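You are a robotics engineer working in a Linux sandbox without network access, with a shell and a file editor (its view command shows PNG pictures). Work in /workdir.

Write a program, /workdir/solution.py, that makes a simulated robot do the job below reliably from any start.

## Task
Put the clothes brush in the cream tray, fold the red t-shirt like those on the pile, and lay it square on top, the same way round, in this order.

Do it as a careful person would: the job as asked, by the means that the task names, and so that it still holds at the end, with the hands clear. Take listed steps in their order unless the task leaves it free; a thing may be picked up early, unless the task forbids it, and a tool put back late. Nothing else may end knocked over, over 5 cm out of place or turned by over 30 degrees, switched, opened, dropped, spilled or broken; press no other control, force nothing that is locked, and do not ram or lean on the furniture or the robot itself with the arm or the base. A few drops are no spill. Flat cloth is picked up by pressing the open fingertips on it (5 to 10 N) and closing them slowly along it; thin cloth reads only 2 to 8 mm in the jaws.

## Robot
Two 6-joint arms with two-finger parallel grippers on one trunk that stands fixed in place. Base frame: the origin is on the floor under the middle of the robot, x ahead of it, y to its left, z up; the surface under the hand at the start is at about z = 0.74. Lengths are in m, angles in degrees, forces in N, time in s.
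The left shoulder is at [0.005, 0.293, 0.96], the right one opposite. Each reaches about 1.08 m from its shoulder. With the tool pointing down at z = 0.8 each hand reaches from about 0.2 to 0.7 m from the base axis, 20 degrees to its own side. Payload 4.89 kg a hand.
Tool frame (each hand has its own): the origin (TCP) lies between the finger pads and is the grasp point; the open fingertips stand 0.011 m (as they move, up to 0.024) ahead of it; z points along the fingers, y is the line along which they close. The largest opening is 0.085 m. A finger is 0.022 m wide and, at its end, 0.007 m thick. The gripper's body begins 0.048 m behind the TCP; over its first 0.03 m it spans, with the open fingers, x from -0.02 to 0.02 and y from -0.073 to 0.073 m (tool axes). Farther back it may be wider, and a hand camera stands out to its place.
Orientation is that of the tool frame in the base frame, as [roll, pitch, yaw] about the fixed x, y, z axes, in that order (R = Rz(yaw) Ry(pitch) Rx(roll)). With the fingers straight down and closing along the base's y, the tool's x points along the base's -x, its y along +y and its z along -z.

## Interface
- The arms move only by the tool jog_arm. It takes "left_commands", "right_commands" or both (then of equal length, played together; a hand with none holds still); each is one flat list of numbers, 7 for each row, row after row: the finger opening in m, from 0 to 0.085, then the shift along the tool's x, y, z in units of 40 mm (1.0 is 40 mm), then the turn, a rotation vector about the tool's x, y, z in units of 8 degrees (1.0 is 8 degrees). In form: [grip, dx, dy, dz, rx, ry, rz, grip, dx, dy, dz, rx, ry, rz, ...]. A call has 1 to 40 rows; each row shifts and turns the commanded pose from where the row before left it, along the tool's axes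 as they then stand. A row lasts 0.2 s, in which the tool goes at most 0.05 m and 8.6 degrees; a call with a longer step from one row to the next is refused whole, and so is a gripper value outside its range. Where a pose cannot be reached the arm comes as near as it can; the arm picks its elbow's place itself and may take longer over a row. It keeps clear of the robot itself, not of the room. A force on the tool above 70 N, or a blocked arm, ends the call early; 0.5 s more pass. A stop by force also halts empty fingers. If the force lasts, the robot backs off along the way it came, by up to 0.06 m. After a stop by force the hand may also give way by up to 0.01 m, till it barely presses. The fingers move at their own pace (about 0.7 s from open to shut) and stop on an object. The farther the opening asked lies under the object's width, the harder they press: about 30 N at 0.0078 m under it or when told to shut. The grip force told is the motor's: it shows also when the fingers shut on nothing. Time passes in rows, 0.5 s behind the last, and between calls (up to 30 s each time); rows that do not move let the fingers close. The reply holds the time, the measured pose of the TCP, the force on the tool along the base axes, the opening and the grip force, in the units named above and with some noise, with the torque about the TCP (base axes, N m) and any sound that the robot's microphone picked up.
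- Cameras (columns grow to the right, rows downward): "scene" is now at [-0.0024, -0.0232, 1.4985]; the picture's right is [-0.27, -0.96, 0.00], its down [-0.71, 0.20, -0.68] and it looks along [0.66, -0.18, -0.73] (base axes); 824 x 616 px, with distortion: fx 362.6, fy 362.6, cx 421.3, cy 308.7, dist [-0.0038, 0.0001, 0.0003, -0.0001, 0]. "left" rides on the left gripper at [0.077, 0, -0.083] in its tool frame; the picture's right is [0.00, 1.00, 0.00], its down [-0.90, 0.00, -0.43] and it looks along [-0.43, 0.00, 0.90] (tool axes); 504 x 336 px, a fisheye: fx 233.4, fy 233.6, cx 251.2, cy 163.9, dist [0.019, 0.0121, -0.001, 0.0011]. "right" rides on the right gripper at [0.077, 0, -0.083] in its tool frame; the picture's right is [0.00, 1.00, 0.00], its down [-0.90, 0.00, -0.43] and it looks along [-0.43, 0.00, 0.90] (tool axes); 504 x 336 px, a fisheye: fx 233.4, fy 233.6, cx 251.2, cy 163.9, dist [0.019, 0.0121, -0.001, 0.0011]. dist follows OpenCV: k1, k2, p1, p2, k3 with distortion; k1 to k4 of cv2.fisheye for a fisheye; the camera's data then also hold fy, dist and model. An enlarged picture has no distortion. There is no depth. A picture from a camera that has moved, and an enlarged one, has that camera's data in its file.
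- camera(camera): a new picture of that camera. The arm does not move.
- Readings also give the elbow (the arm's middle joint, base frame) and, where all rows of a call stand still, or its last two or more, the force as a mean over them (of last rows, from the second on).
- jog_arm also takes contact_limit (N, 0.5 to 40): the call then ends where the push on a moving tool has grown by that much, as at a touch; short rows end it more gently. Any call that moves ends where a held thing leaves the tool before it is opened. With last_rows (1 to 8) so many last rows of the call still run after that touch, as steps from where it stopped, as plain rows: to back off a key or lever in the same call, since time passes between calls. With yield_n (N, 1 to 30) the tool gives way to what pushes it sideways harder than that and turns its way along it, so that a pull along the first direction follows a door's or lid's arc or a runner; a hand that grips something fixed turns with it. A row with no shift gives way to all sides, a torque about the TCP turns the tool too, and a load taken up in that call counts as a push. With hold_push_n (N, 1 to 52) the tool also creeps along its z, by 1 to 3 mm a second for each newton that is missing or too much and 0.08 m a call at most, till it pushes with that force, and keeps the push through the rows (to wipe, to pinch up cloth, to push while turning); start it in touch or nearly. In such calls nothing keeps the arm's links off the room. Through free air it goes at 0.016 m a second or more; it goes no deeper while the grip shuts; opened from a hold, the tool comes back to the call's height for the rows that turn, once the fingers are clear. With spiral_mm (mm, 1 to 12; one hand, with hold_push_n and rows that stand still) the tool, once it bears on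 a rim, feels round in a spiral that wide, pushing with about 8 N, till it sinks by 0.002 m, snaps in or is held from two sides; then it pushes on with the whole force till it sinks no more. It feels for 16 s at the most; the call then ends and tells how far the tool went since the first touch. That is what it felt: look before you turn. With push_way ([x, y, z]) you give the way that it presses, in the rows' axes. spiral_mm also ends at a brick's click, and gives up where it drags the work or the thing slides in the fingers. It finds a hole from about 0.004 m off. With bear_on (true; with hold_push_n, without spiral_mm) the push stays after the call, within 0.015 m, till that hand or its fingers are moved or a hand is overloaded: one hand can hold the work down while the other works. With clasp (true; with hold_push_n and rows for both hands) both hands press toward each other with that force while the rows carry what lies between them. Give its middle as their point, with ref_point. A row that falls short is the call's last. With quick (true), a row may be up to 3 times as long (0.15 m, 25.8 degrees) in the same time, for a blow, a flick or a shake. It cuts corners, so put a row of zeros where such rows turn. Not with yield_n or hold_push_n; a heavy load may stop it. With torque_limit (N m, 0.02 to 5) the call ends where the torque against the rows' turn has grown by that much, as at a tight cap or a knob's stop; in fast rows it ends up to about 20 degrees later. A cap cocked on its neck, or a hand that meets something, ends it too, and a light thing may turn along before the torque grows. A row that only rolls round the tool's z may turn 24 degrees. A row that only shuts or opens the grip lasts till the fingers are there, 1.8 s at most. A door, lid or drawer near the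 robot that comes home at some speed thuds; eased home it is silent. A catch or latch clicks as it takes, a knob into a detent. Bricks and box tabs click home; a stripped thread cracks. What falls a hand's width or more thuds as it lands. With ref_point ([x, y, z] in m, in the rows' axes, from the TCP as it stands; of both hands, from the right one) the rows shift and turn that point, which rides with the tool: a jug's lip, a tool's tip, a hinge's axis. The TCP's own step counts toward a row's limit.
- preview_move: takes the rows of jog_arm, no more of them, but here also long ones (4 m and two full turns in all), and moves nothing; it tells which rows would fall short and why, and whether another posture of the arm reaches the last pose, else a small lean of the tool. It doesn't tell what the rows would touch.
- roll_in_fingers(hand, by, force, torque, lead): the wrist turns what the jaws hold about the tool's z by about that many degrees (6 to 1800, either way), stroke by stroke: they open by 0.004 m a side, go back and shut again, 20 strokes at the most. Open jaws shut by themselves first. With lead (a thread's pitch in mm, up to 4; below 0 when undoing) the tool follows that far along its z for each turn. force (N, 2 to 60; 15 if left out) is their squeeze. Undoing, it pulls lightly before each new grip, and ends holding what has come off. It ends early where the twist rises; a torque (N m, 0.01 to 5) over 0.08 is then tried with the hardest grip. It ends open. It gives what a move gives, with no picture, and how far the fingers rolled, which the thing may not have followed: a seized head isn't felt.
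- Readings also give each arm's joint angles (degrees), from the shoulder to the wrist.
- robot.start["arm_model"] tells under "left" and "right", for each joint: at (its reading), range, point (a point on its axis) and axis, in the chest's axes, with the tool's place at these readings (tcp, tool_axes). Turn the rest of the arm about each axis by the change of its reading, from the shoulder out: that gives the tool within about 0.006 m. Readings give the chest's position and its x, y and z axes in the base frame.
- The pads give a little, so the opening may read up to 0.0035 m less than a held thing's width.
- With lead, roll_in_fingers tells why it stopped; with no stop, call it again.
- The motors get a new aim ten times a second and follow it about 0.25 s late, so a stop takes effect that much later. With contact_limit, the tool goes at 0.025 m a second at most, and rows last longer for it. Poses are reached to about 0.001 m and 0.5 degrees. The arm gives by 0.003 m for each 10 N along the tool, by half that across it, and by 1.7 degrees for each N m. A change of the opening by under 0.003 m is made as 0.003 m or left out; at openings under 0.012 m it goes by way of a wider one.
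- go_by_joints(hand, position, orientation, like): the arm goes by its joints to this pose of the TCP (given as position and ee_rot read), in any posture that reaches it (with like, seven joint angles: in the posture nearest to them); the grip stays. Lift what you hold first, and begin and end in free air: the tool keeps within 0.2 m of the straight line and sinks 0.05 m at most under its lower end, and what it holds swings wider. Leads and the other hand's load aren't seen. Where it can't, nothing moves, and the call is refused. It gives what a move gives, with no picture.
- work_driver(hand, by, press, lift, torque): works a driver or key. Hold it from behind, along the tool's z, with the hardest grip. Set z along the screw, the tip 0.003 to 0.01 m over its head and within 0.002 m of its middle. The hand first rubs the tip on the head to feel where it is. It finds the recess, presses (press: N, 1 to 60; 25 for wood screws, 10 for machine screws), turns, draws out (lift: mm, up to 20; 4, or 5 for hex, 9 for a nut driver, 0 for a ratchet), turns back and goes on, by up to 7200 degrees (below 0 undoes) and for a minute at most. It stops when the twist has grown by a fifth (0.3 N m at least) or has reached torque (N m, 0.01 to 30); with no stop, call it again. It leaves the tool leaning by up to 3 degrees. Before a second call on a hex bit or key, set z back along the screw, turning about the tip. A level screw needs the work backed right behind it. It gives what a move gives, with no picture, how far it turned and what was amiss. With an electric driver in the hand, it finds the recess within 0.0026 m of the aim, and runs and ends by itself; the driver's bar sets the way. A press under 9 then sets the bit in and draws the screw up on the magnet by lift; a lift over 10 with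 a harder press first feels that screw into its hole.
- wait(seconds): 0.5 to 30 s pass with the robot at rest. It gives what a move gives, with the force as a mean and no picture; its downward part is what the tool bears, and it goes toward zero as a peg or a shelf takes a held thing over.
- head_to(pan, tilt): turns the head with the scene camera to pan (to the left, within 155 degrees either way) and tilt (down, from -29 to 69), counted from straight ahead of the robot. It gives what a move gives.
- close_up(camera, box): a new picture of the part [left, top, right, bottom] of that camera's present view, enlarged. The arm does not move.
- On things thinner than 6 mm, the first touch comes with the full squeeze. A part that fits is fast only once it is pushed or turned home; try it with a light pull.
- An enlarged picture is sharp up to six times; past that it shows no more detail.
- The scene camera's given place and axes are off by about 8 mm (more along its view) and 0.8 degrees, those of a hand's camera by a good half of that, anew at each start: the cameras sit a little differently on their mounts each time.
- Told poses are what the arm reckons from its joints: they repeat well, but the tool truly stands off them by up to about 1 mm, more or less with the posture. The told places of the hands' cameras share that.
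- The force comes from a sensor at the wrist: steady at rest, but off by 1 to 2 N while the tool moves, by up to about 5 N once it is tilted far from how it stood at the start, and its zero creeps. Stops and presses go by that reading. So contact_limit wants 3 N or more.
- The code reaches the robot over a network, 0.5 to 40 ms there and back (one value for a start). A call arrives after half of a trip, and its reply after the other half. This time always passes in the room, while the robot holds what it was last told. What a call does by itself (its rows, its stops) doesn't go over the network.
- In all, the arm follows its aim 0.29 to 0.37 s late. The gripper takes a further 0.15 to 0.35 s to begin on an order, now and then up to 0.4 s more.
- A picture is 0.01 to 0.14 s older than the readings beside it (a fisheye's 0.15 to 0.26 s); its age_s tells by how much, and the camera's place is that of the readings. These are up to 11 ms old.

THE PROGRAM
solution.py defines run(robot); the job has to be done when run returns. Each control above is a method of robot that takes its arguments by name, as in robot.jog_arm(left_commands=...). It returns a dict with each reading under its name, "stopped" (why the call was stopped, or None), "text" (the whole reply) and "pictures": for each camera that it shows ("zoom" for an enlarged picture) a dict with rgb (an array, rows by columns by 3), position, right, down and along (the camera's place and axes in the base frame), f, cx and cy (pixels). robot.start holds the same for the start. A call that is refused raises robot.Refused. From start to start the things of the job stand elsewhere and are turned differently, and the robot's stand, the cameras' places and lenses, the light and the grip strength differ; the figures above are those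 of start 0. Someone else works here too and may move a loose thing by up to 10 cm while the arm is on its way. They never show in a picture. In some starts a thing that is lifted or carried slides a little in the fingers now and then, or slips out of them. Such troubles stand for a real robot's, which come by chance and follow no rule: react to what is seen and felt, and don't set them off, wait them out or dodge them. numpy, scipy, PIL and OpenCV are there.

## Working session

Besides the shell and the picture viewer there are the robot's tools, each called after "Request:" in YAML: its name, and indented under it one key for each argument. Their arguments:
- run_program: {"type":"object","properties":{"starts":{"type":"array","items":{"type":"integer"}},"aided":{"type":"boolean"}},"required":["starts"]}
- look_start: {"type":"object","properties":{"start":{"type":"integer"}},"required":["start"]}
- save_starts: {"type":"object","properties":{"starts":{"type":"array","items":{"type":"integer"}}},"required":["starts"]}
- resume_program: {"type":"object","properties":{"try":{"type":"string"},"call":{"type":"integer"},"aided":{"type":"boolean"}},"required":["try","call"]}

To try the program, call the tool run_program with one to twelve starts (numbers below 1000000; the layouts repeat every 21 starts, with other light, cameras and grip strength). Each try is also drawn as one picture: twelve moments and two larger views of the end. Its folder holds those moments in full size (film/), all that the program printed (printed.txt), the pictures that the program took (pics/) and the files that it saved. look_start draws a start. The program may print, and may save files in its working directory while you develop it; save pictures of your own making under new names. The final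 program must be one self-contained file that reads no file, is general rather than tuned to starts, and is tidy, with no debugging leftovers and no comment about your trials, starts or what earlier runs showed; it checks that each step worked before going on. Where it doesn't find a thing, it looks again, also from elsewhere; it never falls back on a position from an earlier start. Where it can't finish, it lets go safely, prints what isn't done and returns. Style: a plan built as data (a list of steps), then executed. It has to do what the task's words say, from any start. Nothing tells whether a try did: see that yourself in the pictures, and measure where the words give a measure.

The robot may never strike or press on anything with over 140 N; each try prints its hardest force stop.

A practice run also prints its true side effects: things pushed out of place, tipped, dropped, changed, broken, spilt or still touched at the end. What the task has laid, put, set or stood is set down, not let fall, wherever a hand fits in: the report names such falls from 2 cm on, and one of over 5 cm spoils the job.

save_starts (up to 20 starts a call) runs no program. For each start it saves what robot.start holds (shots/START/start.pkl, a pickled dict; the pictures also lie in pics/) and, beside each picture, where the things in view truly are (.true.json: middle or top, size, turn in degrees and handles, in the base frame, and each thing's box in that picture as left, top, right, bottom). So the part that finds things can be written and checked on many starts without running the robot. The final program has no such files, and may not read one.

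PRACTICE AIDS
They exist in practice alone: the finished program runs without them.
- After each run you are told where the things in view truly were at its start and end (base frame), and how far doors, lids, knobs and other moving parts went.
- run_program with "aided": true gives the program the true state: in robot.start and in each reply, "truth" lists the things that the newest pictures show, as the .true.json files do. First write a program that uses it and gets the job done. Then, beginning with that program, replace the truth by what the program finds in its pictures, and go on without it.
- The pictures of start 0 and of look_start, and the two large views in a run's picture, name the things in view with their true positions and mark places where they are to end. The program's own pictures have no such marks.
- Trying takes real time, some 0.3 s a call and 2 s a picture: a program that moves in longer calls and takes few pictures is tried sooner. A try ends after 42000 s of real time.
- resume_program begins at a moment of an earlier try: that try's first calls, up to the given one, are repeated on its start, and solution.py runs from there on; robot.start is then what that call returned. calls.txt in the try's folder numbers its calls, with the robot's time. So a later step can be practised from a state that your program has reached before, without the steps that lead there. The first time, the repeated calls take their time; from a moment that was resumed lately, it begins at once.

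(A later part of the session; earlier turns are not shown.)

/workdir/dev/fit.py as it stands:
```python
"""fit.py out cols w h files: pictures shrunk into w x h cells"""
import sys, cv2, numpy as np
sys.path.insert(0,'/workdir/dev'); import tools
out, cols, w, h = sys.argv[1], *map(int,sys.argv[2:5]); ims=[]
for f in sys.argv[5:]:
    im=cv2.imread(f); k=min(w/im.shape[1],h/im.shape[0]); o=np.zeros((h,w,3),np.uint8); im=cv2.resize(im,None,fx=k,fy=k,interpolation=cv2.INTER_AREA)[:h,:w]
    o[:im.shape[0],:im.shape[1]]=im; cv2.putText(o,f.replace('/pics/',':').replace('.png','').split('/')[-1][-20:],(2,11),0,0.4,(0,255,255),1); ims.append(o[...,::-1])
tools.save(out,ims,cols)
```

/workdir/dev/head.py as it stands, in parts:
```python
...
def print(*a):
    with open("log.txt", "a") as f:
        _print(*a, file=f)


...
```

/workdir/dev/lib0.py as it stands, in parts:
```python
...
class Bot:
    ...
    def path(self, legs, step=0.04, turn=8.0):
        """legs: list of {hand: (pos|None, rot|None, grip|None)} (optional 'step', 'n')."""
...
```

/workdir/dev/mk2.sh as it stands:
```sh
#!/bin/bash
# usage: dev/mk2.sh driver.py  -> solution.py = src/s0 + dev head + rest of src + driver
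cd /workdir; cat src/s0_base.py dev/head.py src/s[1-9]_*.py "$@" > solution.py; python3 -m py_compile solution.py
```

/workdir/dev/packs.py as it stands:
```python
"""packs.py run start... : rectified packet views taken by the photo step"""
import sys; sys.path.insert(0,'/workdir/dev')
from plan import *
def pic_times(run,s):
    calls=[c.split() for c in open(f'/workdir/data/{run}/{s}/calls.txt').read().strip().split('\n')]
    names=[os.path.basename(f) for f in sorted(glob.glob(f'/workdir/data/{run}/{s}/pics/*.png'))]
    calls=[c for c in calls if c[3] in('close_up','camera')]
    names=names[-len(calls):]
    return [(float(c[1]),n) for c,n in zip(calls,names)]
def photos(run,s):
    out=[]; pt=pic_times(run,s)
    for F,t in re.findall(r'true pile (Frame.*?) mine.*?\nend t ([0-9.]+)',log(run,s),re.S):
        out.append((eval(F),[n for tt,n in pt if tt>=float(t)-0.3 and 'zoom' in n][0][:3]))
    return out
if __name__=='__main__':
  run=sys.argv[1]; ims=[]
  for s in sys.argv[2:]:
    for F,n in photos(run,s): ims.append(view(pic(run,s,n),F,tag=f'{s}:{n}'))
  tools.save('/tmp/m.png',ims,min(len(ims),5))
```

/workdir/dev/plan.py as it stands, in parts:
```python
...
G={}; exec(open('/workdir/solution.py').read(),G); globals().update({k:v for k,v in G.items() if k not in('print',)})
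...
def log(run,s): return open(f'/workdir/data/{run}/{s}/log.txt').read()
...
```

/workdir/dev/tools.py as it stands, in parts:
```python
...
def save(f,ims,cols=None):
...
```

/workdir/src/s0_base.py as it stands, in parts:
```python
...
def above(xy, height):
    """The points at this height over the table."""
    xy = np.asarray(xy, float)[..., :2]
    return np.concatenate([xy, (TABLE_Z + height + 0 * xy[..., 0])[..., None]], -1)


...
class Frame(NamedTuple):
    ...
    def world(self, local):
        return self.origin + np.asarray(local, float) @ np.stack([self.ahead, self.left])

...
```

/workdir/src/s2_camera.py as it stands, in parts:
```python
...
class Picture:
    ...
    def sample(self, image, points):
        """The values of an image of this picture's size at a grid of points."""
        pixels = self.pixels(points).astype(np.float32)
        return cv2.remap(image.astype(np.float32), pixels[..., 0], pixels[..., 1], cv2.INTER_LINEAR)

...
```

```bash
cd /workdir && cat > dev/at.py <<'EOF'
"""at.py run cols w h start:tag[:nth] ... : montage of the zoom picture taken at the time of the log line that begins with tag"""
import sys; sys.path.insert(0,'/workdir/dev')
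from packs import *
import subprocess
run=sys.argv[1]; files=[]
for a in sys.argv[5:]:
    s,tag,*n=a.split(':')
    ts=[float(t) for t in re.findall(r'^'+tag+r'.*? t ([0-9.]+)',log(run,s),re.M)]
    for t in ([ts[int(n[0])]] if n else ts):
        c=[(abs(tt-t),-k,nm) for k,(tt,nm) in enumerate(pic_times(run,s)) if 'zoom' in nm and tt>=t-0.5]
        files.append(f'/workdir/data/{run}/{s}/pics/'+min(c)[2])
print(*[f.split('/')[4]+':'+f.split('/')[-1][:3] for f in files])
subprocess.run(['python3','/workdir/dev/fit.py','/tmp/m.png',*sys.argv[2:5],*files])
EOF
python3 dev/at.py 033 4 400 260 57:diag.laid:0 57:flat.laid:0 57:diag.laid:1 57:flat.laid:1 60:diag.laid:1 60:flat.laid:1 52:diag.laid:1 52:flat.laid:1 43:diag.laid:1 43:flat.laid:1 43:diag.laid:0 43:flat.laid:0; for s in 57 52 43; do echo "--- $s"; grep "^hang\|^taut\|   fit\|^grab\|Could" data/033/$s/log.txt | sed -E 's/ real.*//; s/\[\[.*//' | tr '\n' ';'; echo; done; grep -h "   fit" data/033/*/log.txt | sed -E 's/\[\[.*//'
```

```text
57:114 57:128 57:175 57:189 60:222 60:241 52:227 52:249 43:223 43:235 43:113 43:128
--- 57
grab 0.11 area 0.052 0.0065 90.9;hang 0.496 t 102.6;hang 0.708 t 126.4;taut 0.682 T 2.0 139.9;   fit 0.027 shift -0.043 [ 0.594 -0.243] [0.068 0.228] ;taut 0.495 T 2.6 165.2;Could not lay the shirt flat: the shirt's near edge is not straight.;hang 0.644 t 205.5;hang 0.704 t 227.8;taut 0.713 T 2.6 242.2;   fit 0.029 shift -0.066 [0.572 0.279] [ 0.022 -0.207] ;taut 0.509 T 2.4 268.6;taut 0.467 T 4.0 293.9;taut 0.281 T 2.3 330.6;
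--- 52
grab 0.11 area 0.058 0.0049 82.4;hang 0.504 t 94.8;hang 0.692 t 117.6;taut 0.654 T 2.4 133.2;   fit 0.031 shift -0.133 [ 0.561 -0.297] [0.024 0.083] ;taut 0.480 T 2.9 158.4;taut 0.471 T 5.3 182.8;taut 0.267 T 4.8 220.5;Could not get the shirt square on the pile: the folded shirt is not smooth.;hang 0.700 t 282.7;hang 0.716 t 306.7;taut 0.705 T 2.6 324.0;   fit 0.029 shift -0.124 [0.091 0.228] [ 0.594 -0.243] ;taut 0.481 T 2.2 363.1;Could not lay the shirt flat: the shirt does not lie flat.;
--- 43
grab 0.11 area 0.059 0.0049 76.6;hang 0.492 t 89.0;hang 0.760 t 113.4;taut 0.797 T 2.7 130.0;   fit 0.027 shift -0.060 [0.55  0.316] [ 0.045 -0.229] ;taut 0.518 T 2.9 157.5;taut 0.466 T 5.1 180.9;taut 0.259 T 4.9 219.1;Could not get the shirt square on the pile: the folded shirt is not smooth.;hang 0.712 t 280.2;hang 0.732 t 304.7;taut 0.733 T 2.8 320.4;   fit 0.040 shift -0.153 [ 0.022 -0.184] [0.583 0.261] ;taut 0.552 T 2.6 347.2;Could not lay the shirt flat: the shirt does not lie flat.;
   fit 0.018 shift 0.011 [ 0.561 -0.297] [0.091 0.228] 
   fit 0.027 shift -0.060 [0.55  0.316] [ 0.045 -0.229] 
   fit 0.040 shift -0.153 [ 0.022 -0.184] [0.583 0.261] 
   fit 0.023 shift -0.074 [0.538 0.334] [ 0.068 -0.228] 
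   fit 0.031 shift -0.133 [ 0.561 -0.297] [0.024 0.083] 
   fit 0.029 shift -0.124 [0.091 0.228] [ 0.594 -0.243] 
   fit 0.024 shift -0.068 [0.538 0.334] [ 0.068 -0.228] 
   fit 0.022 shift -0.058 [0.538 0.334] [ 0.068 -0.228] 
   fit 0.027 shift -0.043 [ 0.594 -0.243] [0.068 0.228] 
   fit 0.029 shift -0.066 [0.572 0.279] [ 0.022 -0.207] 
   fit 0.020 shift -0.050 [0.538 0.334] [ 0.068 -0.228] 
   fit 0.022 shift -0.073 [0.538 0.334] [ 0.068 -0.228] 
   fit 0.014 shift -0.048 [0.538 0.334] [ 0.045 -0.229] 
   fit 0.028 shift -0.115 [0.068 0.228] [ 0.594 -0.243] 
```

View /tmp/m.png

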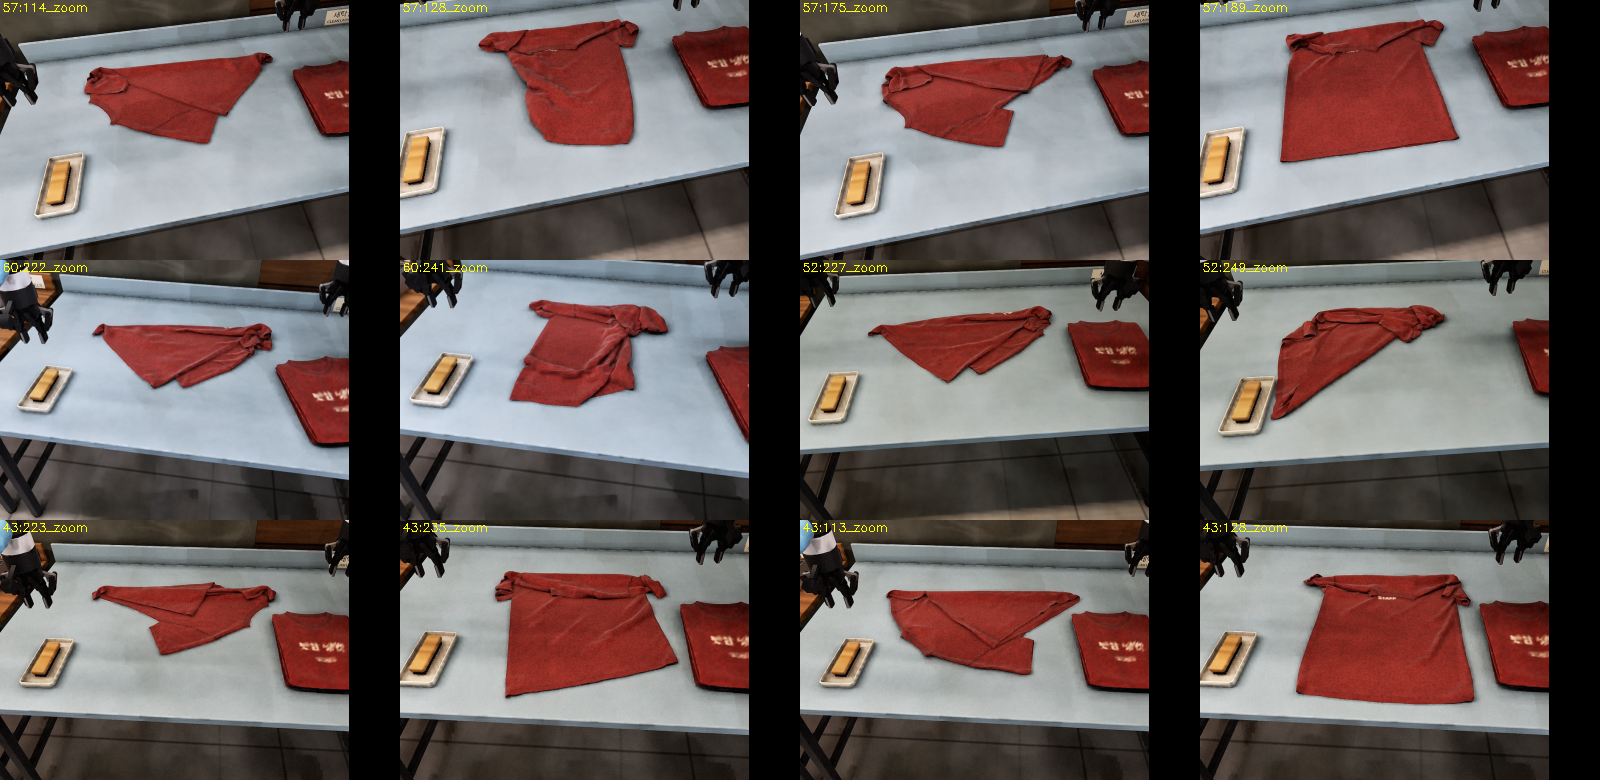

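```bash
cd /workdir && for s in 42 53 58 59 60 52 56 57 43 50; do echo "--- $s"; for k in "^side hold" "^turn"; do grep -A1 "$k" data/033/$s/log.txt | grep truth | sed -E 's/ +truth //; s/, /,/g; s/0\././g'; done; done; grep -h -A1 "squared" data/033/43/log.txt | sed -E 's/([0-9]\.[0-9]{3})[0-9]+/\1/g' | cut -c1-250; grep -h "^pinch\|^sleeves\|^sleeve hold" -A0 data/033/57/log.txt | head -5 | cut -c1-200;  grep -h -A1 "^sleeve hold\|^flat laid\|^diag laid" data/033/57/log.txt | grep truth | head -3
```

```text
--- 42
[[.115,.382,.522],[.02,.396,.101],[.016,.371,.05],[.044,.401,.361],[.167,.362,.385]] .07 1.286 [[.176,.366],[-.162,.43],[-.188,.317],[.163,.33]]
[[.119,-.206,.312],[.014,.01,.046],[.01,.063,.046],[.047,-.17,.156],[.163,-.217,.174]] .24 1.076 [[-.01,.079],[-.221,-.101],[-.175,-.221],[.179,-.245]]
--- 53
[[.123,.397,.496],[.075,.422,.123],[.059,.388,.049],[.046,.429,.362],[.18,.382,.4]] .08 1.291 [[.196,.4],[-.173,.416],[-.157,.325],[.198,.359]]
[[.11,-.204,.28],[.039,-.02,.061],[.018,.055,.047],[.038,-.178,.152],[.165,-.217,.188]] .23 1.082 [[-.002,.073],[-.203,-.071],[-.175,-.224],[.176,-.252]]
--- 58
[[.124,.396,.481],[.086,.449,.139],[.04,.419,.063],[.048,.43,.36],[.177,.372,.406]] .08 1.295 [[.188,.376],[-.166,.437],[-.161,.345],[.174,.34]]
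[[.12,-.21,.272],[.075,-.033,.051],[.016,.039,.048],[.042,-.181,.145],[.173,-.217,.194]] .21 1.083 [[-.006,.054],[-.198,-.074],[-.167,-.224],[.18,-.24]]
--- 59
[[.121,.391,.479],[.082,.411,.134],[.05,.358,.041],[.039,.429,.357],[.178,.37,.396]] .08 1.29 [[.169,.381],[-.179,.419],[-.144,.304],[.191,.359]]
[[.117,-.209,.274],[.061,-.035,.063],[.016,.052,.04],[.035,-.185,.145],[.164,-.224,.182]] .22 1.081 [[-.006,.066],[-.201,-.083],[-.168,-.228],[.183,-.238]]
--- 60
[[.123,.39,.475],[.098,.401,.125],[.04,.365,.038],[.046,.407,.354],[.179,.362,.385]] .08 1.285 [[.19,.37],[-.172,.42],[-.157,.307],[.178,.334]]
[[.122,-.202,.272],[.084,-.025,.048],[.023,.054,.045],[.047,-.178,.149],[.176,-.213,.187]] .22 1.083 [[.004,.071],[-.197,-.063],[-.165,-.226],[.179,-.245]]
--- 52
[[.117,.387,.528],[.026,.402,.072],[.08,.371,.046],[.018,.43,.37],[.18,.361,.408]] .07 1.296 [[.178,.378],[-.181,.411],[-.163,.323],[.203,.35]]
[[.119,-.208,.31],[-.008,.056,.058],[.048,.086,.041],[.013,-.167,.156],[.159,-.206,.184]] .27 1.078 [[.027,.102],[-.207,-.026],[-.182,-.22],[.173,-.19]]
--- 56
[[.111,.383,.479],[.092,.373,.14],[.054,.315,.053],[.048,.406,.35],[.189,.367,.401]] .1 1.289 [[-.168,.42],[-.158,.3],[.202,.343],[.19,.367]]
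[[.112,-.204,.273],[.081,-.041,.059],[.035,.046,.041],[.039,-.181,.141],[.176,-.223,.193]] .21 1.083 [[.015,.064],[-.189,-.071],[-.17,-.226],[.184,-.217]]
--- 57
[[.141,.396,.487],[.1,.414,.118],[.03,.331,.042],[.056,.402,.366],[.175,.378,.382]] .09 1.289 [[.188,.375],[-.165,.413],[-.159,.307],[.192,.365]]
[[.135,-.193,.277],[.085,-.026,.067],[.015,.057,.04],[.052,-.176,.156],[.167,-.202,.176]] .22 1.083 [[-.008,.072],[-.192,-.062],[-.166,-.225],[.188,-.222]]
--- 43
[[.115,.389,.473],[.068,.418,.132],[.054,.337,.046],[.062,.408,.358],[.179,.359,.391]] .1 1.292 [[.199,.372],[-.168,.421],[-.149,.28],[.195,.341]]
[[.111,-.201,.265],[.057,-.028,.06],[.023,.052,.044],[.053,-.172,.148],[.154,-.235,.174]] .22 1.084 [[.002,.067],[-.187,-.061],[-.171,-.226],[.185,-.226]]
--- 50
[[.113,.383,.482],[.074,.4,.117],[.066,.364,.044],[.05,.4,.358],[.18,.358,.395]] .09 1.289 [[.204,.372],[-.166,.426],[-.166,.304],[.17,.319]]
[[.109,-.204,.277],[.057,-.023,.058],[.039,.061,.046],[.045,-.177,.148],[.178,-.218,.186]] .24 1.08 [[-.198,-.062],[-.181,-.218],[.183,-.249],[.039,.061]]
   squared Frame(origin=array([0.551, 0.051]), yaw=-3.909) edge [ 0.007  0.002 -0.001 -0.001 -0.002 -0.002  0.     0.001  0.004  0.006] sides [[0.222, 0.229, 0.231, 0.231, 0.23, 0.231], [0.242, 0.241, 0.233, 0.228, 0.227, 0.223]]
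print 113 [[0.409, 0.416, 0.424], [-0.013, 0.016, 0.044]]
--
   squared Frame(origin=array([0.532, 0.075]), yaw=-0.772) edge [ 0.008  0.003  0.    -0.001 -0.001 -0.002  0.     0.     0.002  0.008] sides [[0.241, 0.244, 0.242], [0.245, 0.24, 0.242]]
print 661 [[0.126, 0.183, 0.204], [-0.068, 0.009, 0.072]]
--
   squared Frame(origin=array([ 0.616, -0.007]), yaw=14.031) edge [ 0.005  0.001  0.    -0.001  0.    -0.002 -0.001  0.001  0.002  0.006] sides [[0.247, 0.241, 0.235, 0.23, 0.225, 0.219], [0.229, 0.231, 0.231, 0.234, 0.24, 0.317]]
print 0 0
pinch {'left': (-38, 0, 'z 0.0000', 8.5, 0.0043, 21.0)} 110.3
--
pinch {'right': (82, 0, 'z 0.0000', 7.4, 0.0076, 11.0)} 132.9
--
sleeves {'left': (array([1.021, 0.415]), -124.10879942806426), 'right': (array([0.663, 0.105]), -21.453616109234364)}
     truth [[0.719, -0.066, 0.749], [0.997, -0.25, 0.754], [0.614, 0.025, 0.744], [0.928, 0.438, 0.751], [0.802, 0.351, 0.742]] 0.56 0.783 
     truth [[0.328, 0.037, 0.941], [0.33, -0.134, 0.832], [0.304, -0.252, 1.305], [0.229, 0.201, 1.346], [0.262, 0.022, 1.309]] 0.13 1.423 
     truth [[0.609, 0.058, 0.742], [0.517, -0.125, 0.742], [0.994, -0.232, 0.761], [0.918, 0.245, 0.763], [0.913, 0.077, 0.749]] 0.54 0.787 
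```

```bash
cd /workdir && for r in 025 027 033; do for f in data/$r/*/log.txt; do echo -n "$f: "; sed -n '/== open_out/,$p' $f | grep "^hang\|   lifted\|^taut\|Could\|^==" | sed -E "s/ t [0-9].*//; s/   lifted //; s/'left': /L/; s/'right': /R/; s/, [0-9.]+\)/)/g; s/[{}()]//g; s/ T .*//; s/0\.00//g; s/== (.)[a-z]*_?(.).*/\U\1\2/; s/Could not.*/FAIL/; s/hang 0/h/; s/taut 0/w/" | tr '\n' ' '; echo; done; done
```

```text
data/025/13/log.txt: OO h.488 h.704 w.695 LF w.456 FI w.481 DP FO w.252 TV PP 
data/025/3/log.txt: OO h.524 h.688 h.688 w.676 LF w.481 FI w.473 FAIL OO h.604 h.728 w.766 LF w.500 FAIL 
data/025/4/log.txt: OO h.520 h.720 w.658 LF w.499 FI w.477 DP FO w.247 TV PP 
data/025/5/log.txt: OO h.484 h.728 w.735 LF w.456 FI w.453 DP FO w.268 TV PP 
data/025/6/log.txt: OO h.476 h.740 w.780 LF w.506 FI w.475 FAIL OO h.716 h.692 h.680 w.711 LF w.486 FAIL 
data/025/8/log.txt: OO h.500 h.764 w.776 LF w.522 FI w.486 FAIL OO h.584 h.576 h.572 h.732 w.706 LF w.530 FAIL 
data/027/0/log.txt: OO h.524 L49 h.672 R43 h.712 L49 w.716 LF L41, R35 w.486 FI L43, R43 w.478 CH CB DP FO L0.01, R81 w.293 TV CF FAIL MR OO R0.0 R0.0 R0.0 FAIL PP 
data/027/11/log.txt: OO h.488 L43 h.756 R5 w.741 FAIL OO h.768 R43 h.728 L4 w.762 FAIL PP 
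data/027/12/log.txt: OO h.500 L53 h.810 R5 w.782 LF L4, R5 w.530 FI L36, R43 w.479 CH CB DP FO L69, R43 w.271 TV CF PP 
data/027/3/log.txt: OO h.516 L4 h.656 R8 h.680 L44 w.661 LF L32, R36 w.478 FI L4, R44 w.468 CH CB DP FO L64, R72 w.275 TV CF FAIL MR OO R32 h.712 L44 h.712 R64 w.744 LF L36, R12 R08 R12 FAIL PP 
data/027/6/log.txt: OO h.476 L4 h.740 R24 w.770 LF L36, R52 w.495 FI L48, R44 w.485 CH CB DP FO L4, R6 w.286 TV CF PP 
data/027/9/log.txt: OO h.500 L46 h.760 R46 w.761 LF L46, R35 w.495 FI L38, R32 w.466 CH CB DP FO L49, R49 w.279 TV CF PP 
data/033/42/log.txt: OO h.524 L48 h.668 R44 h.672 L4 w.680 LF L35, R35 w.492 FI L4, R35 w.476 CH CB DP FO L64, R59 w.266 TV CF PP 
data/033/43/log.txt: OO h.492 L46 h.760 R28 w.797 LF L49, R38 w.518 FI L35, R35 w.466 CH CB DP FO L53, R46 w.259 TV CF FAIL MR OO R46 h.712 L46 h.732 R35 w.733 LF L46, R32 w.552 FAIL PP 
data/033/50/log.txt: OO h.508 L4 h.752 R36 w.763 LF L63, R36 w.514 FI L43, R33 w.467 CH CB DP FO L5, R69 w.264 TV CF PP 
data/033/52/log.txt: OO h.504 L42 h.692 R65 w.654 LF L53, R34 w.480 FI L42, R27 w.471 CH CB DP FO L53, R72 w.267 TV CF FAIL MR OO R61 h.700 L61 h.716 R76 w.705 LF L46, R0.0 R0.0 R23 w.481 FAIL PP 
data/033/53/log.txt: OO h.484 L36 h.752 R4 w.760 LF L4, R36 w.500 FI L36, R36 w.475 CH CB DP FO L64, R64 w.252 TV CF PP 
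data/033/56/log.txt: OO h.496 L4 h.764 R4 w.762 LF L44, R44 w.497 FI L32, R44 w.466 CH CB DP FO L64, R72 w.277 TV CF PP 
data/033/57/log.txt: OO h.496 L43 h.708 R72 w.682 LF L65, R43 w.495 FAIL OO R49 h.644 L4 h.704 R32 w.713 LF L43, R36 w.509 FI L4, R4 w.467 CH CB DP FO L72, R72 w.281 TV CF PP 
data/033/58/log.txt: OO h.480 L39 h.732 R39 w.742 LF L48, R31 w.503 FI L36, R36 w.480 CH CB DP FO L39, R73 w.268 TV CF PP 
data/033/59/log.txt: OO h.536 L38 h.756 R46 w.749 LF L28, R46 w.514 FI L38, R38 w.482 CH CB DP FO L59, R63 w.259 TV CF PP 
data/033/60/log.txt: OO h.484 L32 h.744 R37 w.763 LF L28, R44 w.524 FI L39, R39 w.471 CH CB DP FO L48, R64 w.277 TV CF FAIL MR OO R39 h.732 L39 h.720 R71 w.707 LF L37, R0.0 R39 w.467 FAIL PP 
```

```bash
cd /workdir && cat > dev/t_set.py <<'EOF'
import sys; sys.path.insert(0,'/workdir/dev')
from packs import *
import pickle
G['print']=lambda *a:None
def dataset(runs):
    out=[]
    for run in runs:
        for d in sorted(glob.glob(f'/workdir/data/{run}/*')):
            s=d.split('/')[-1]
            try: ph=photos(run,s)
            except Exception as e: print(run,s,'skip',repr(e)[:50]); continue
            tops=[float(t) for t in re.findall(r'^end t.*\n +truth .*?\]\] [0-9.]+ ([0-9.]+)',log(run,s),re.M)]
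            for (F,n),z in zip(ph,tops): out.append((run,s,n,F,z))
    return out
if __name__=='__main__':
    for r in dataset(['025','026','027','028','029','030','031','032','033']): print(r[:3],r[4],end='; ')
EOF
python3 dev/t_set.py; ls data/033/60/pics | grep zoom.png | sed -n '/16[0-9]\|17[0-9]/p' | tr '\n' ' '
```

```text
026 5 skip IndexError('list index out of range')
028 6 skip IndexError('list index out of range')
029 3 skip IndexError('list index out of range')
030 6 skip IndexError('list index out of range')
031 6 skip IndexError('list index out of range')
032 3 skip IndexError('list index out of range')
('025', '13', '151') 0.823; ('025', '4', '172') 0.832; ('025', '5', '145') 0.837; ('027', '0', '215') 0.843; ('027', '12', '170') 0.82; ('027', '3', '174') 0.808; ('027', '6', '166') 0.834; ('027', '9', '165') 0.828; ('033', '42', '188') 0.819; ('033', '43', '169') 0.835; ('033', '50', '151') 0.82; ('033', '52', '170') 0.812; ('033', '53', '209') 0.816; ('033', '56', '178') 0.818; ('033', '57', '227') 0.819; ('033', '58', '154') 0.814; ('033', '59', '155') 0.814; ('033', '60', '168') 0.823; 168_zoom.png 172_zoom.png 176_zoom.png 
```

```bash
cd /workdir && cat > dev/t_feat.py <<'EOF'
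import sys; sys.path.insert(0,'/workdir/dev')
from t_set import *
D=[d for d in dataset(sys.argv[1:]) if (d[0],d[1]) not in (('027','0'),)]
D=[(r,s,'172' if (r,s)==('033','60') else n,F,z) for r,s,n,F,z in D]
D.sort(key=lambda d:d[4]); ims=[]
for run,s,n,F,z in D:
    p=pic(run,s,n)
    x,l=np.meshgrid(np.arange(-0.06,-0.25,-0.00125),np.arange(0.165,-0.165,-0.00125),indexing='ij'); g=above(F.world(np.stack([x,l],-1)),0.061)
    im=np.stack([p.sample(p.data['rgb'][...,c],g) for c in range(3)],-1); im=(255*(im/255.)**0.75).astype(np.uint8).copy()
    cv2.putText(im,f'{run}:{s} {z}',(2,148),0,0.4,(0,0,0),1); ims.append(im)
tools.save('/tmp/m.png',ims,6)
EOF
python3 dev/t_feat.py 025 027 033
```

```text
(no output)
```

View /tmp/m.png

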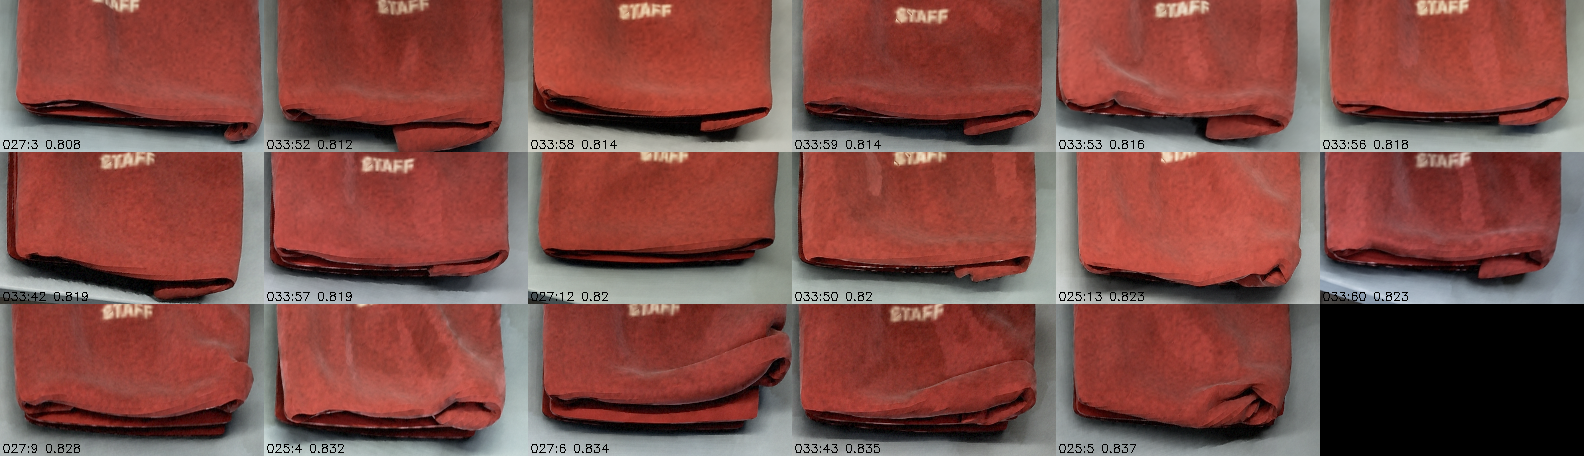

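```bash
cd /workdir && cat dev/x.sh; for r in 031_start6 032_start3; do echo == $r; sed -n '/^def run(robot)/,$p' runs/$r/solution.py | sed -n '9,200p' | grep -n "P = \|PARAMS\|moved(\|site =" | cut -c1-260; done
```

```text
#!/bin/bash
# x.sh driver 'extra python' : resume driver with parameters
cd /workdir; cat dev/restore.py dev/lay.py $1 > /tmp/drv.py; echo "$2" >> /tmp/drv.py; sh dev/mk2.sh /tmp/drv.py; python3 -m py_compile solution.py
== 031_start6
51:    job.shirt = shirt.moved(*shift)
== 032_start3
51:    job.shirt = shirt.moved(*shift)
```

```bash
cd /workdir && for r in 031_start6 032_start3; do echo == $r; grep -n "site = job.pile\|site.moved(0, \|site = pile\|^WAY_\|^TRIALS\|^SIDE_LINE" runs/$r/solution.py | cut -c1-220; tail -2 runs/$r/solution.py | cut -c1-250; grep -A1 "^side hold\|^turn" runs/$r/log.txt | head -5 | sed -E 's/ t [0-9].*//; s/ +truth //; s/, /,/g; s/0\././g'; done; cat dev/restore.py
```

```text
== 031_start6
1263:SIDE_LINE = 0.15
1271:WAY_OUT = [(0.38, 0.55, 0), (0.27, 0.41, -10), (-0.02, 0.385, -20), (-0.19, 0.345, -30)]
1272:WAY_BACK = [(-0.12, 0.335, -30), (-0.03, 0.3, -30), (0.05, 0.22, -35), (0.09, 0.12, -45), (0.152, 0.075, -50)]
1503:    site = job.pile.moved(np.mean(list(stations.values())) - length / 2, 0, 90)
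OUT, BACK = list(WAY_OUT), list(WAY_BACK)
WAYS=[(OUT,BACK)]*2
side hold w .289 T 3.7
[[.133,.404,.48],[.118,.473,.16],[.061,.413,.067],[.057,.438,.365],[.192,.395,.418]] .09 1.301 [[.111,.485],[-.164,.417],[-.129,.329],[.213,.39]]
turn
[[.13,-.205,.26],[.104,-.047,.061],[.037,.043,.048],[.044,-.17,.141],[.18,-.217,.195]] .21 1.085 [[.022,.063],[-.184,-.06],[-.167,-.221],[.199,-.233]]
--
== 032_start3
1263:SIDE_LINE = 0.15
1271:WAY_OUT = [(0.38, 0.55, 0), (0.27, 0.41, -10), (-0.02, 0.385, -20), (-0.19, 0.345, -30)]
1272:WAY_BACK = [(-0.12, 0.335, -30), (-0.03, 0.3, -30), (0.05, 0.22, -35), (0.09, 0.12, -45), (0.152, 0.075, -50)]
1503:    site = job.pile.moved(np.mean(list(stations.values())) - length / 2, 0, 90)
OUT, BACK = list(WAY_OUT), list(WAY_BACK)
WAYS=[(OUT,BACK)]*2
side hold w .276 T 5.2
[[.091,.401,.491],[.062,.436,.126],[.064,.413,.059],[.025,.438,.366],[.174,.392,.415]] .07 1.294 [[-.183,.419],[-.196,.374],[.182,.36],[.197,.403]]
turn
[[.087,-.206,.277],[.024,-.023,.054],[.017,.044,.045],[.014,-.167,.152],[.165,-.222,.196]] .22 1.086 [[-.003,.059],[-.214,-.102],[-.192,-.232],[.182,-.241]]
--


MOUNTS = {5: [0.0029, -0.0079, -0.0032, -0.0034, -0.005, 0.0157], 13: [0.0035, 0.0027, 0.0018, 0.0093, -0.0063, 0.01], 4: [-0.0146, -0.0078, 0.0075, -0.0006, 0.0016, -0.0084],
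          2: [0.0017, 0.009, 0.0057, -0.0009, 0.0012, -0.0117], 1: [-0.0004, 0.0045, 0.001, -0.0032, -0.0022, 0.0005],
          19: [0.008, 0.0021, -0.0016, 0.0005, 0.0068, -0.0192], 8: [0.0016, -0.0116, 0.0125, -0.0028, -0.0011, 0.0041]}

MOUNTS.update({0: [0.0091, -0.0065, 0.0064, 0.0005, -0.0058, 0.0072], 3: [-0.0045, 0.0056, -0.0127, 0.004, 0.0011, -0.0042], 6: [-0.0072, -0.0024, 0.0116, -0.0041, 0.0053, -0.0103], 9: [0.0018, 0.0115, -0.0017, 0.0087, 0.0036, 0.0085], 11: [-0.007, -0.0094, 0.0197, 0.0022, 0.0037, -0.0077], 12: [0.0056, -0.0057, -0.0023, 0.0042, 0.0026, 0.0043]})


def restore(robot):
    job = Job(robot)
    T = robot.camera(camera="scene")
    tray = truth(T, "cream tray")
    k = min(LAYOUTS, key=lambda k: norm(np.array(LAYOUTS[k]["tray"][:2]) - tray["centre"][:2]))
    L = LAYOUTS[k]
    job.layout = int(k)
    job.eyes.mount = np.array(MOUNTS[int(k)])
    job.see_table(job.eyes.look())
    job.tray = Frame(np.array(tray["centre"][:2]), tray["yaw"] + 90)
    job.pile = job.pile_home = Frame(np.array(L["pile"]), L["pile_yaw"])
    for t in T["truth"]:
        if t["name"] == "folded red t-shirt" and t["centre"][2] > 0.76:
            job.pile = Frame(np.array(t["centre"][:2]), t["yaw"] + 90)
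    job.arms.holding = {h for h in HANDS if job.arms.aim[h].grip == 0 and has_cloth(job.arms, h)}
    print("restored", k, job.table, job.pile, job.arms.holding)
    return job


def top_view(job):
    pile = job.pile
    picture = job.eyes.clear_view(block(pile, PILE, 0.07))
    print("true pile", pile, "mine")
    tell(job, "end", pile)
    f = find_print(picture, pile, 0.05)
    print("lettering", f and (pile.local(f.origin), f.yaw - pile.yaw))
```

```bash
cd /workdir && cat > dev/t_feat2.py <<'EOF'
import sys; sys.path.insert(0,'/workdir/dev')
from t_set import *
D=[d for d in dataset(sys.argv[1:]) if (d[0],d[1]) not in (('027','0'),)]
D=[(r,s,'172' if (r,s)==('033','60') else n,F,z) for r,s,n,F,z in D]
D.sort(key=lambda d:d[4]); ims=[]
for run,s,n,F,z in D:
    p=pic(run,s,n)
    x,l=np.meshgrid(np.arange(0.09,-0.22,-0.00125),np.arange(0.165,-0.165,-0.00125),indexing='ij'); g=above(F.world(np.stack([x,l],-1)),0.061)
    r,gr,b=(p.sample(c,g) for c in p.channels)
    inner=(abs(l)<0.125)&(x>-0.155)&(x<0.06)
    letters=ndimage.binary_dilation(ndimage.binary_closing((gr>np.median(gr[inner])+0.8)&(abs(l)<0.1)&(abs(x+0.03)<0.08),iterations=12),iterations=10)
    use=inner&~letters
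    lum=ndimage.gaussian_filter((r+gr)/2,(1,3))
    val=ndimage.grey_closing(lum,(9,1))-lum
    sheen=ndimage.gaussian_filter(gr-r,(1,3)); st=abs(ndimage.gaussian_filter(sheen,1,order=(1,0)))
    print(run,s,z,'valley',(val[use]>0.06).sum(),(val[use]>0.1).sum(),(val[use]>0.2).sum(),'sheen',(st[use]>0.04).sum(),(st[use]>0.06).sum())
    im=np.dstack([np.clip(val*1500,0,255),np.clip(st*3000,0,255),80*use]).astype(np.uint8)[100:].copy()
    cv2.putText(im,f'{run}:{s} {z}',(2,10),0,0.4,(255,255,255),1); ims.append(im)
tools.save('/tmp/m.png',ims,6)
EOF
python3 dev/t_feat2.py 025 027 033
```

```text
027 3 0.808 valley 37 0 0 sheen 0 0
033 52 0.812 valley 198 25 0 sheen 0 0
033 58 0.814 valley 82 0 0 sheen 23 0
033 59 0.814 valley 235 17 0 sheen 109 0
033 53 0.816 valley 108 7 0 sheen 292 14
033 56 0.818 valley 221 6 0 sheen 0 0
033 42 0.819 valley 61 1 0 sheen 15 0
033 57 0.819 valley 177 11 0 sheen 4 0
027 12 0.82 valley 147 0 0 sheen 0 0
033 50 0.82 valley 253 27 0 sheen 98 0
025 13 0.823 valley 47 0 0 sheen 26 0
033 60 0.823 valley 423 56 0 sheen 236 7
027 9 0.828 valley 125 1 0 sheen 282 11
025 4 0.832 valley 154 10 0 sheen 0 0
027 6 0.834 valley 622 224 52 sheen 667 108
033 43 0.835 valley 760 311 86 sheen 680 211
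025 5 0.837 valley 371 20 0 sheen 313 49
```

```bash
cd /workdir && for s in 42 53 58 59 60 52 56 57 43 50; do echo "--- $s $(grep '^mount' data/033/$s/log.txt | sed 's/.*\] //')"; sed -n '/== stow/,/== open_out/p' data/033/$s/log.txt | sed '/== open_out/q' | grep "^grip\|^brush\|astray\|STOP\|^push\|^==" | sed -E 's/([0-9]\.[0-9]{3})[0-9]+/\1/g; s/Frame\(origin=array//g; s/Pose\(pos=array//; s/, tilt=array\([^)]*\)//; s/, /,/g; s/stopped in row//; s/\((left|right) hand\)//; s/: the held thing.*/ LEFT/; s/0\././g' | cut -c1-75 | tr '\n' ';'; echo; done
```

```text
--- 42 4 0.6
== stow_brush 23.5;grip right ([ .693,-.652]),yaw=16.5) top .069 [ .693 -.652  .807] False;   astray .0;brush right .041 ([.586,.169,.772]),yaw=2.400,grip=array(.02))  9 : the for;== make_room 62.6;== open_out 72.0;
--- 53 4 2.8
== stow_brush 17.6;grip right ([ .849,-.33 ]),yaw=34.25) top .069 [ .849 -.33   .807] False;STOPPED 32.3  6  LEFT;brush right .02 ([ .799,-.233, .902]),yaw=29.000,grip=array(.02))  6  LEFT;grip right ([ .822,-.276]),yaw=32.25) top .069 [ .822 -.276  .807] False;STOPPED 47.9  5  LEFT;brush right .019 ([ .798,-.23 , .908]),yaw=3.099,grip=array(.02))  5  LEFT;grip right ([ .819,-.273]),yaw=31.75) top .069 [ .819 -.273  .807] False;brush right .042 ([.595,.17 ,.77 ]),yaw=8.199,grip=array(.02))  8 : the for;grip left ([.6  ,.172]),yaw=8.75) top .030 [.6   .172 .768] False;   astray .0;brush left .042 ([.648,.478,.772]),yaw=6.600,grip=array(.02))  9 : the forc;== make_room 97.7;push right -.078 -.024 .0 3.0 cost 3;== open_out 109.9;
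--- 58 4 1.1
== stow_brush 19.6;grip right ([ .752,-.395]),yaw=13.0) top .069 [ .752 -.395  .807] False;   astray .0;brush right .042 ([.597,.312,.772]),yaw=5.659,grip=array(.02))  9 : the for;== make_room 45.5;push right -.144 -.001 .0 3.0 cost 4;== open_out 62.2;
--- 59 4 0.4
== stow_brush 18.6;grip left ([ .731,-.137]),yaw=15.25) top .069 [ .731 -.137  .807] False;   astray .0;brush left .041 ([.612,.584,.772]),yaw=6.400,grip=array(.02))  9 : the forc;== make_room 44.2;push left -.127 -.001 .0 3.0 cost 4;== open_out 55.5;
--- 60 4 1.0
== stow_brush 17.9;grip right ([ .682,-.393]),yaw=2.25) top .069 [ .682 -.393  .807] False;brush right .042 ([.615,.156,.773]),yaw=7.099,grip=array(.02))  8 : the for;grip left ([.608,.164]),yaw=7.25) top .030 [.608 .164 .768] False;   astray .0;brush left .042 ([.732,.485,.773]),yaw=-5.600,grip=array(.02))  9 : the for;== make_room 61.0;== open_out 61.0;
--- 52 4 1.2
== stow_brush 19.3;grip right ([ .803,-.362]),yaw=1.5) top .069 [ .803 -.362  .807] False;STOPPED 35.0  19  LEFT;brush right .019 ([.605,.153,.86 ]),yaw=7.500,grip=array(.02))  19  LEFT;grip left ([.606,.155]),yaw=2.5) top .030 [.606 .155 .768] False;   astray .0;brush left .042 ([.68 ,.417,.772]),yaw=-.201,grip=array(.02))  9 : the forc;== make_room 61.1;push right -.100 -.001 .0 25.0 cost 9;== open_out 74.1;
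--- 56 5 0.7
== stow_brush 26.0;grip right ([ .612,-.328]),yaw=-2.25) top .069 [ .612 -.328  .807] False;   astray .0;brush right .042 ([.456,.357,.772]),yaw=-.987,grip=array(.02))  9 : the for;== make_room 6.2;push right -.202 -.000 .0 3.0 cost 2;STOPPED 71.3  3  LEFT;== open_out 74.5;
--- 57 4 1.6
== stow_brush 19.5;grip right ([ .708,-.324]),yaw=16.0) top .069 [ .708 -.324  .807] False;STOPPED 4.7  23  LEFT;brush right .019 ([.536,.329,.828]),yaw=6.800,grip=array(.02))  23  LEFT;grip left ([.556,.287]),yaw=3.5) top .030 [.556 .287 .768] False;   astray .0;brush left .041 ([.514,.418,.772]),yaw=4.800,grip=array(.02))  9 : the forc;== make_room 66.0;push right -.101 .000 .0 3.0 cost 4;== open_out 79.8;
--- 43 4 1.7
== stow_brush 19.9;grip right ([ .728,-.336]),yaw=1.0) top .069 [ .728 -.336  .807] False;brush right .042 ([.599,.087,.768]),yaw=4.400,grip=array(.02))  8 : the for;grip left ([.598,.08 ]),yaw=4.0) top .030 [.598 .08  .768] False;   astray .0;brush left .041 ([.695,.482,.772]),yaw=-2.500,grip=array(.02))  9 : the for;== make_room 66.1;== open_out 67.6;
--- 50 4 0.5
== stow_brush 18.5;grip right ([ .66 ,-.374]),yaw=14.0) top .069 [ .66  -.374  .807] False;   astray .0;brush right .041 ([.555,.394,.772]),yaw=4.454,grip=array(.02))  9 : the for;== make_room 41.9;push right -.088 .001 .0 3.0 cost 4;== open_out 54.9;
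```

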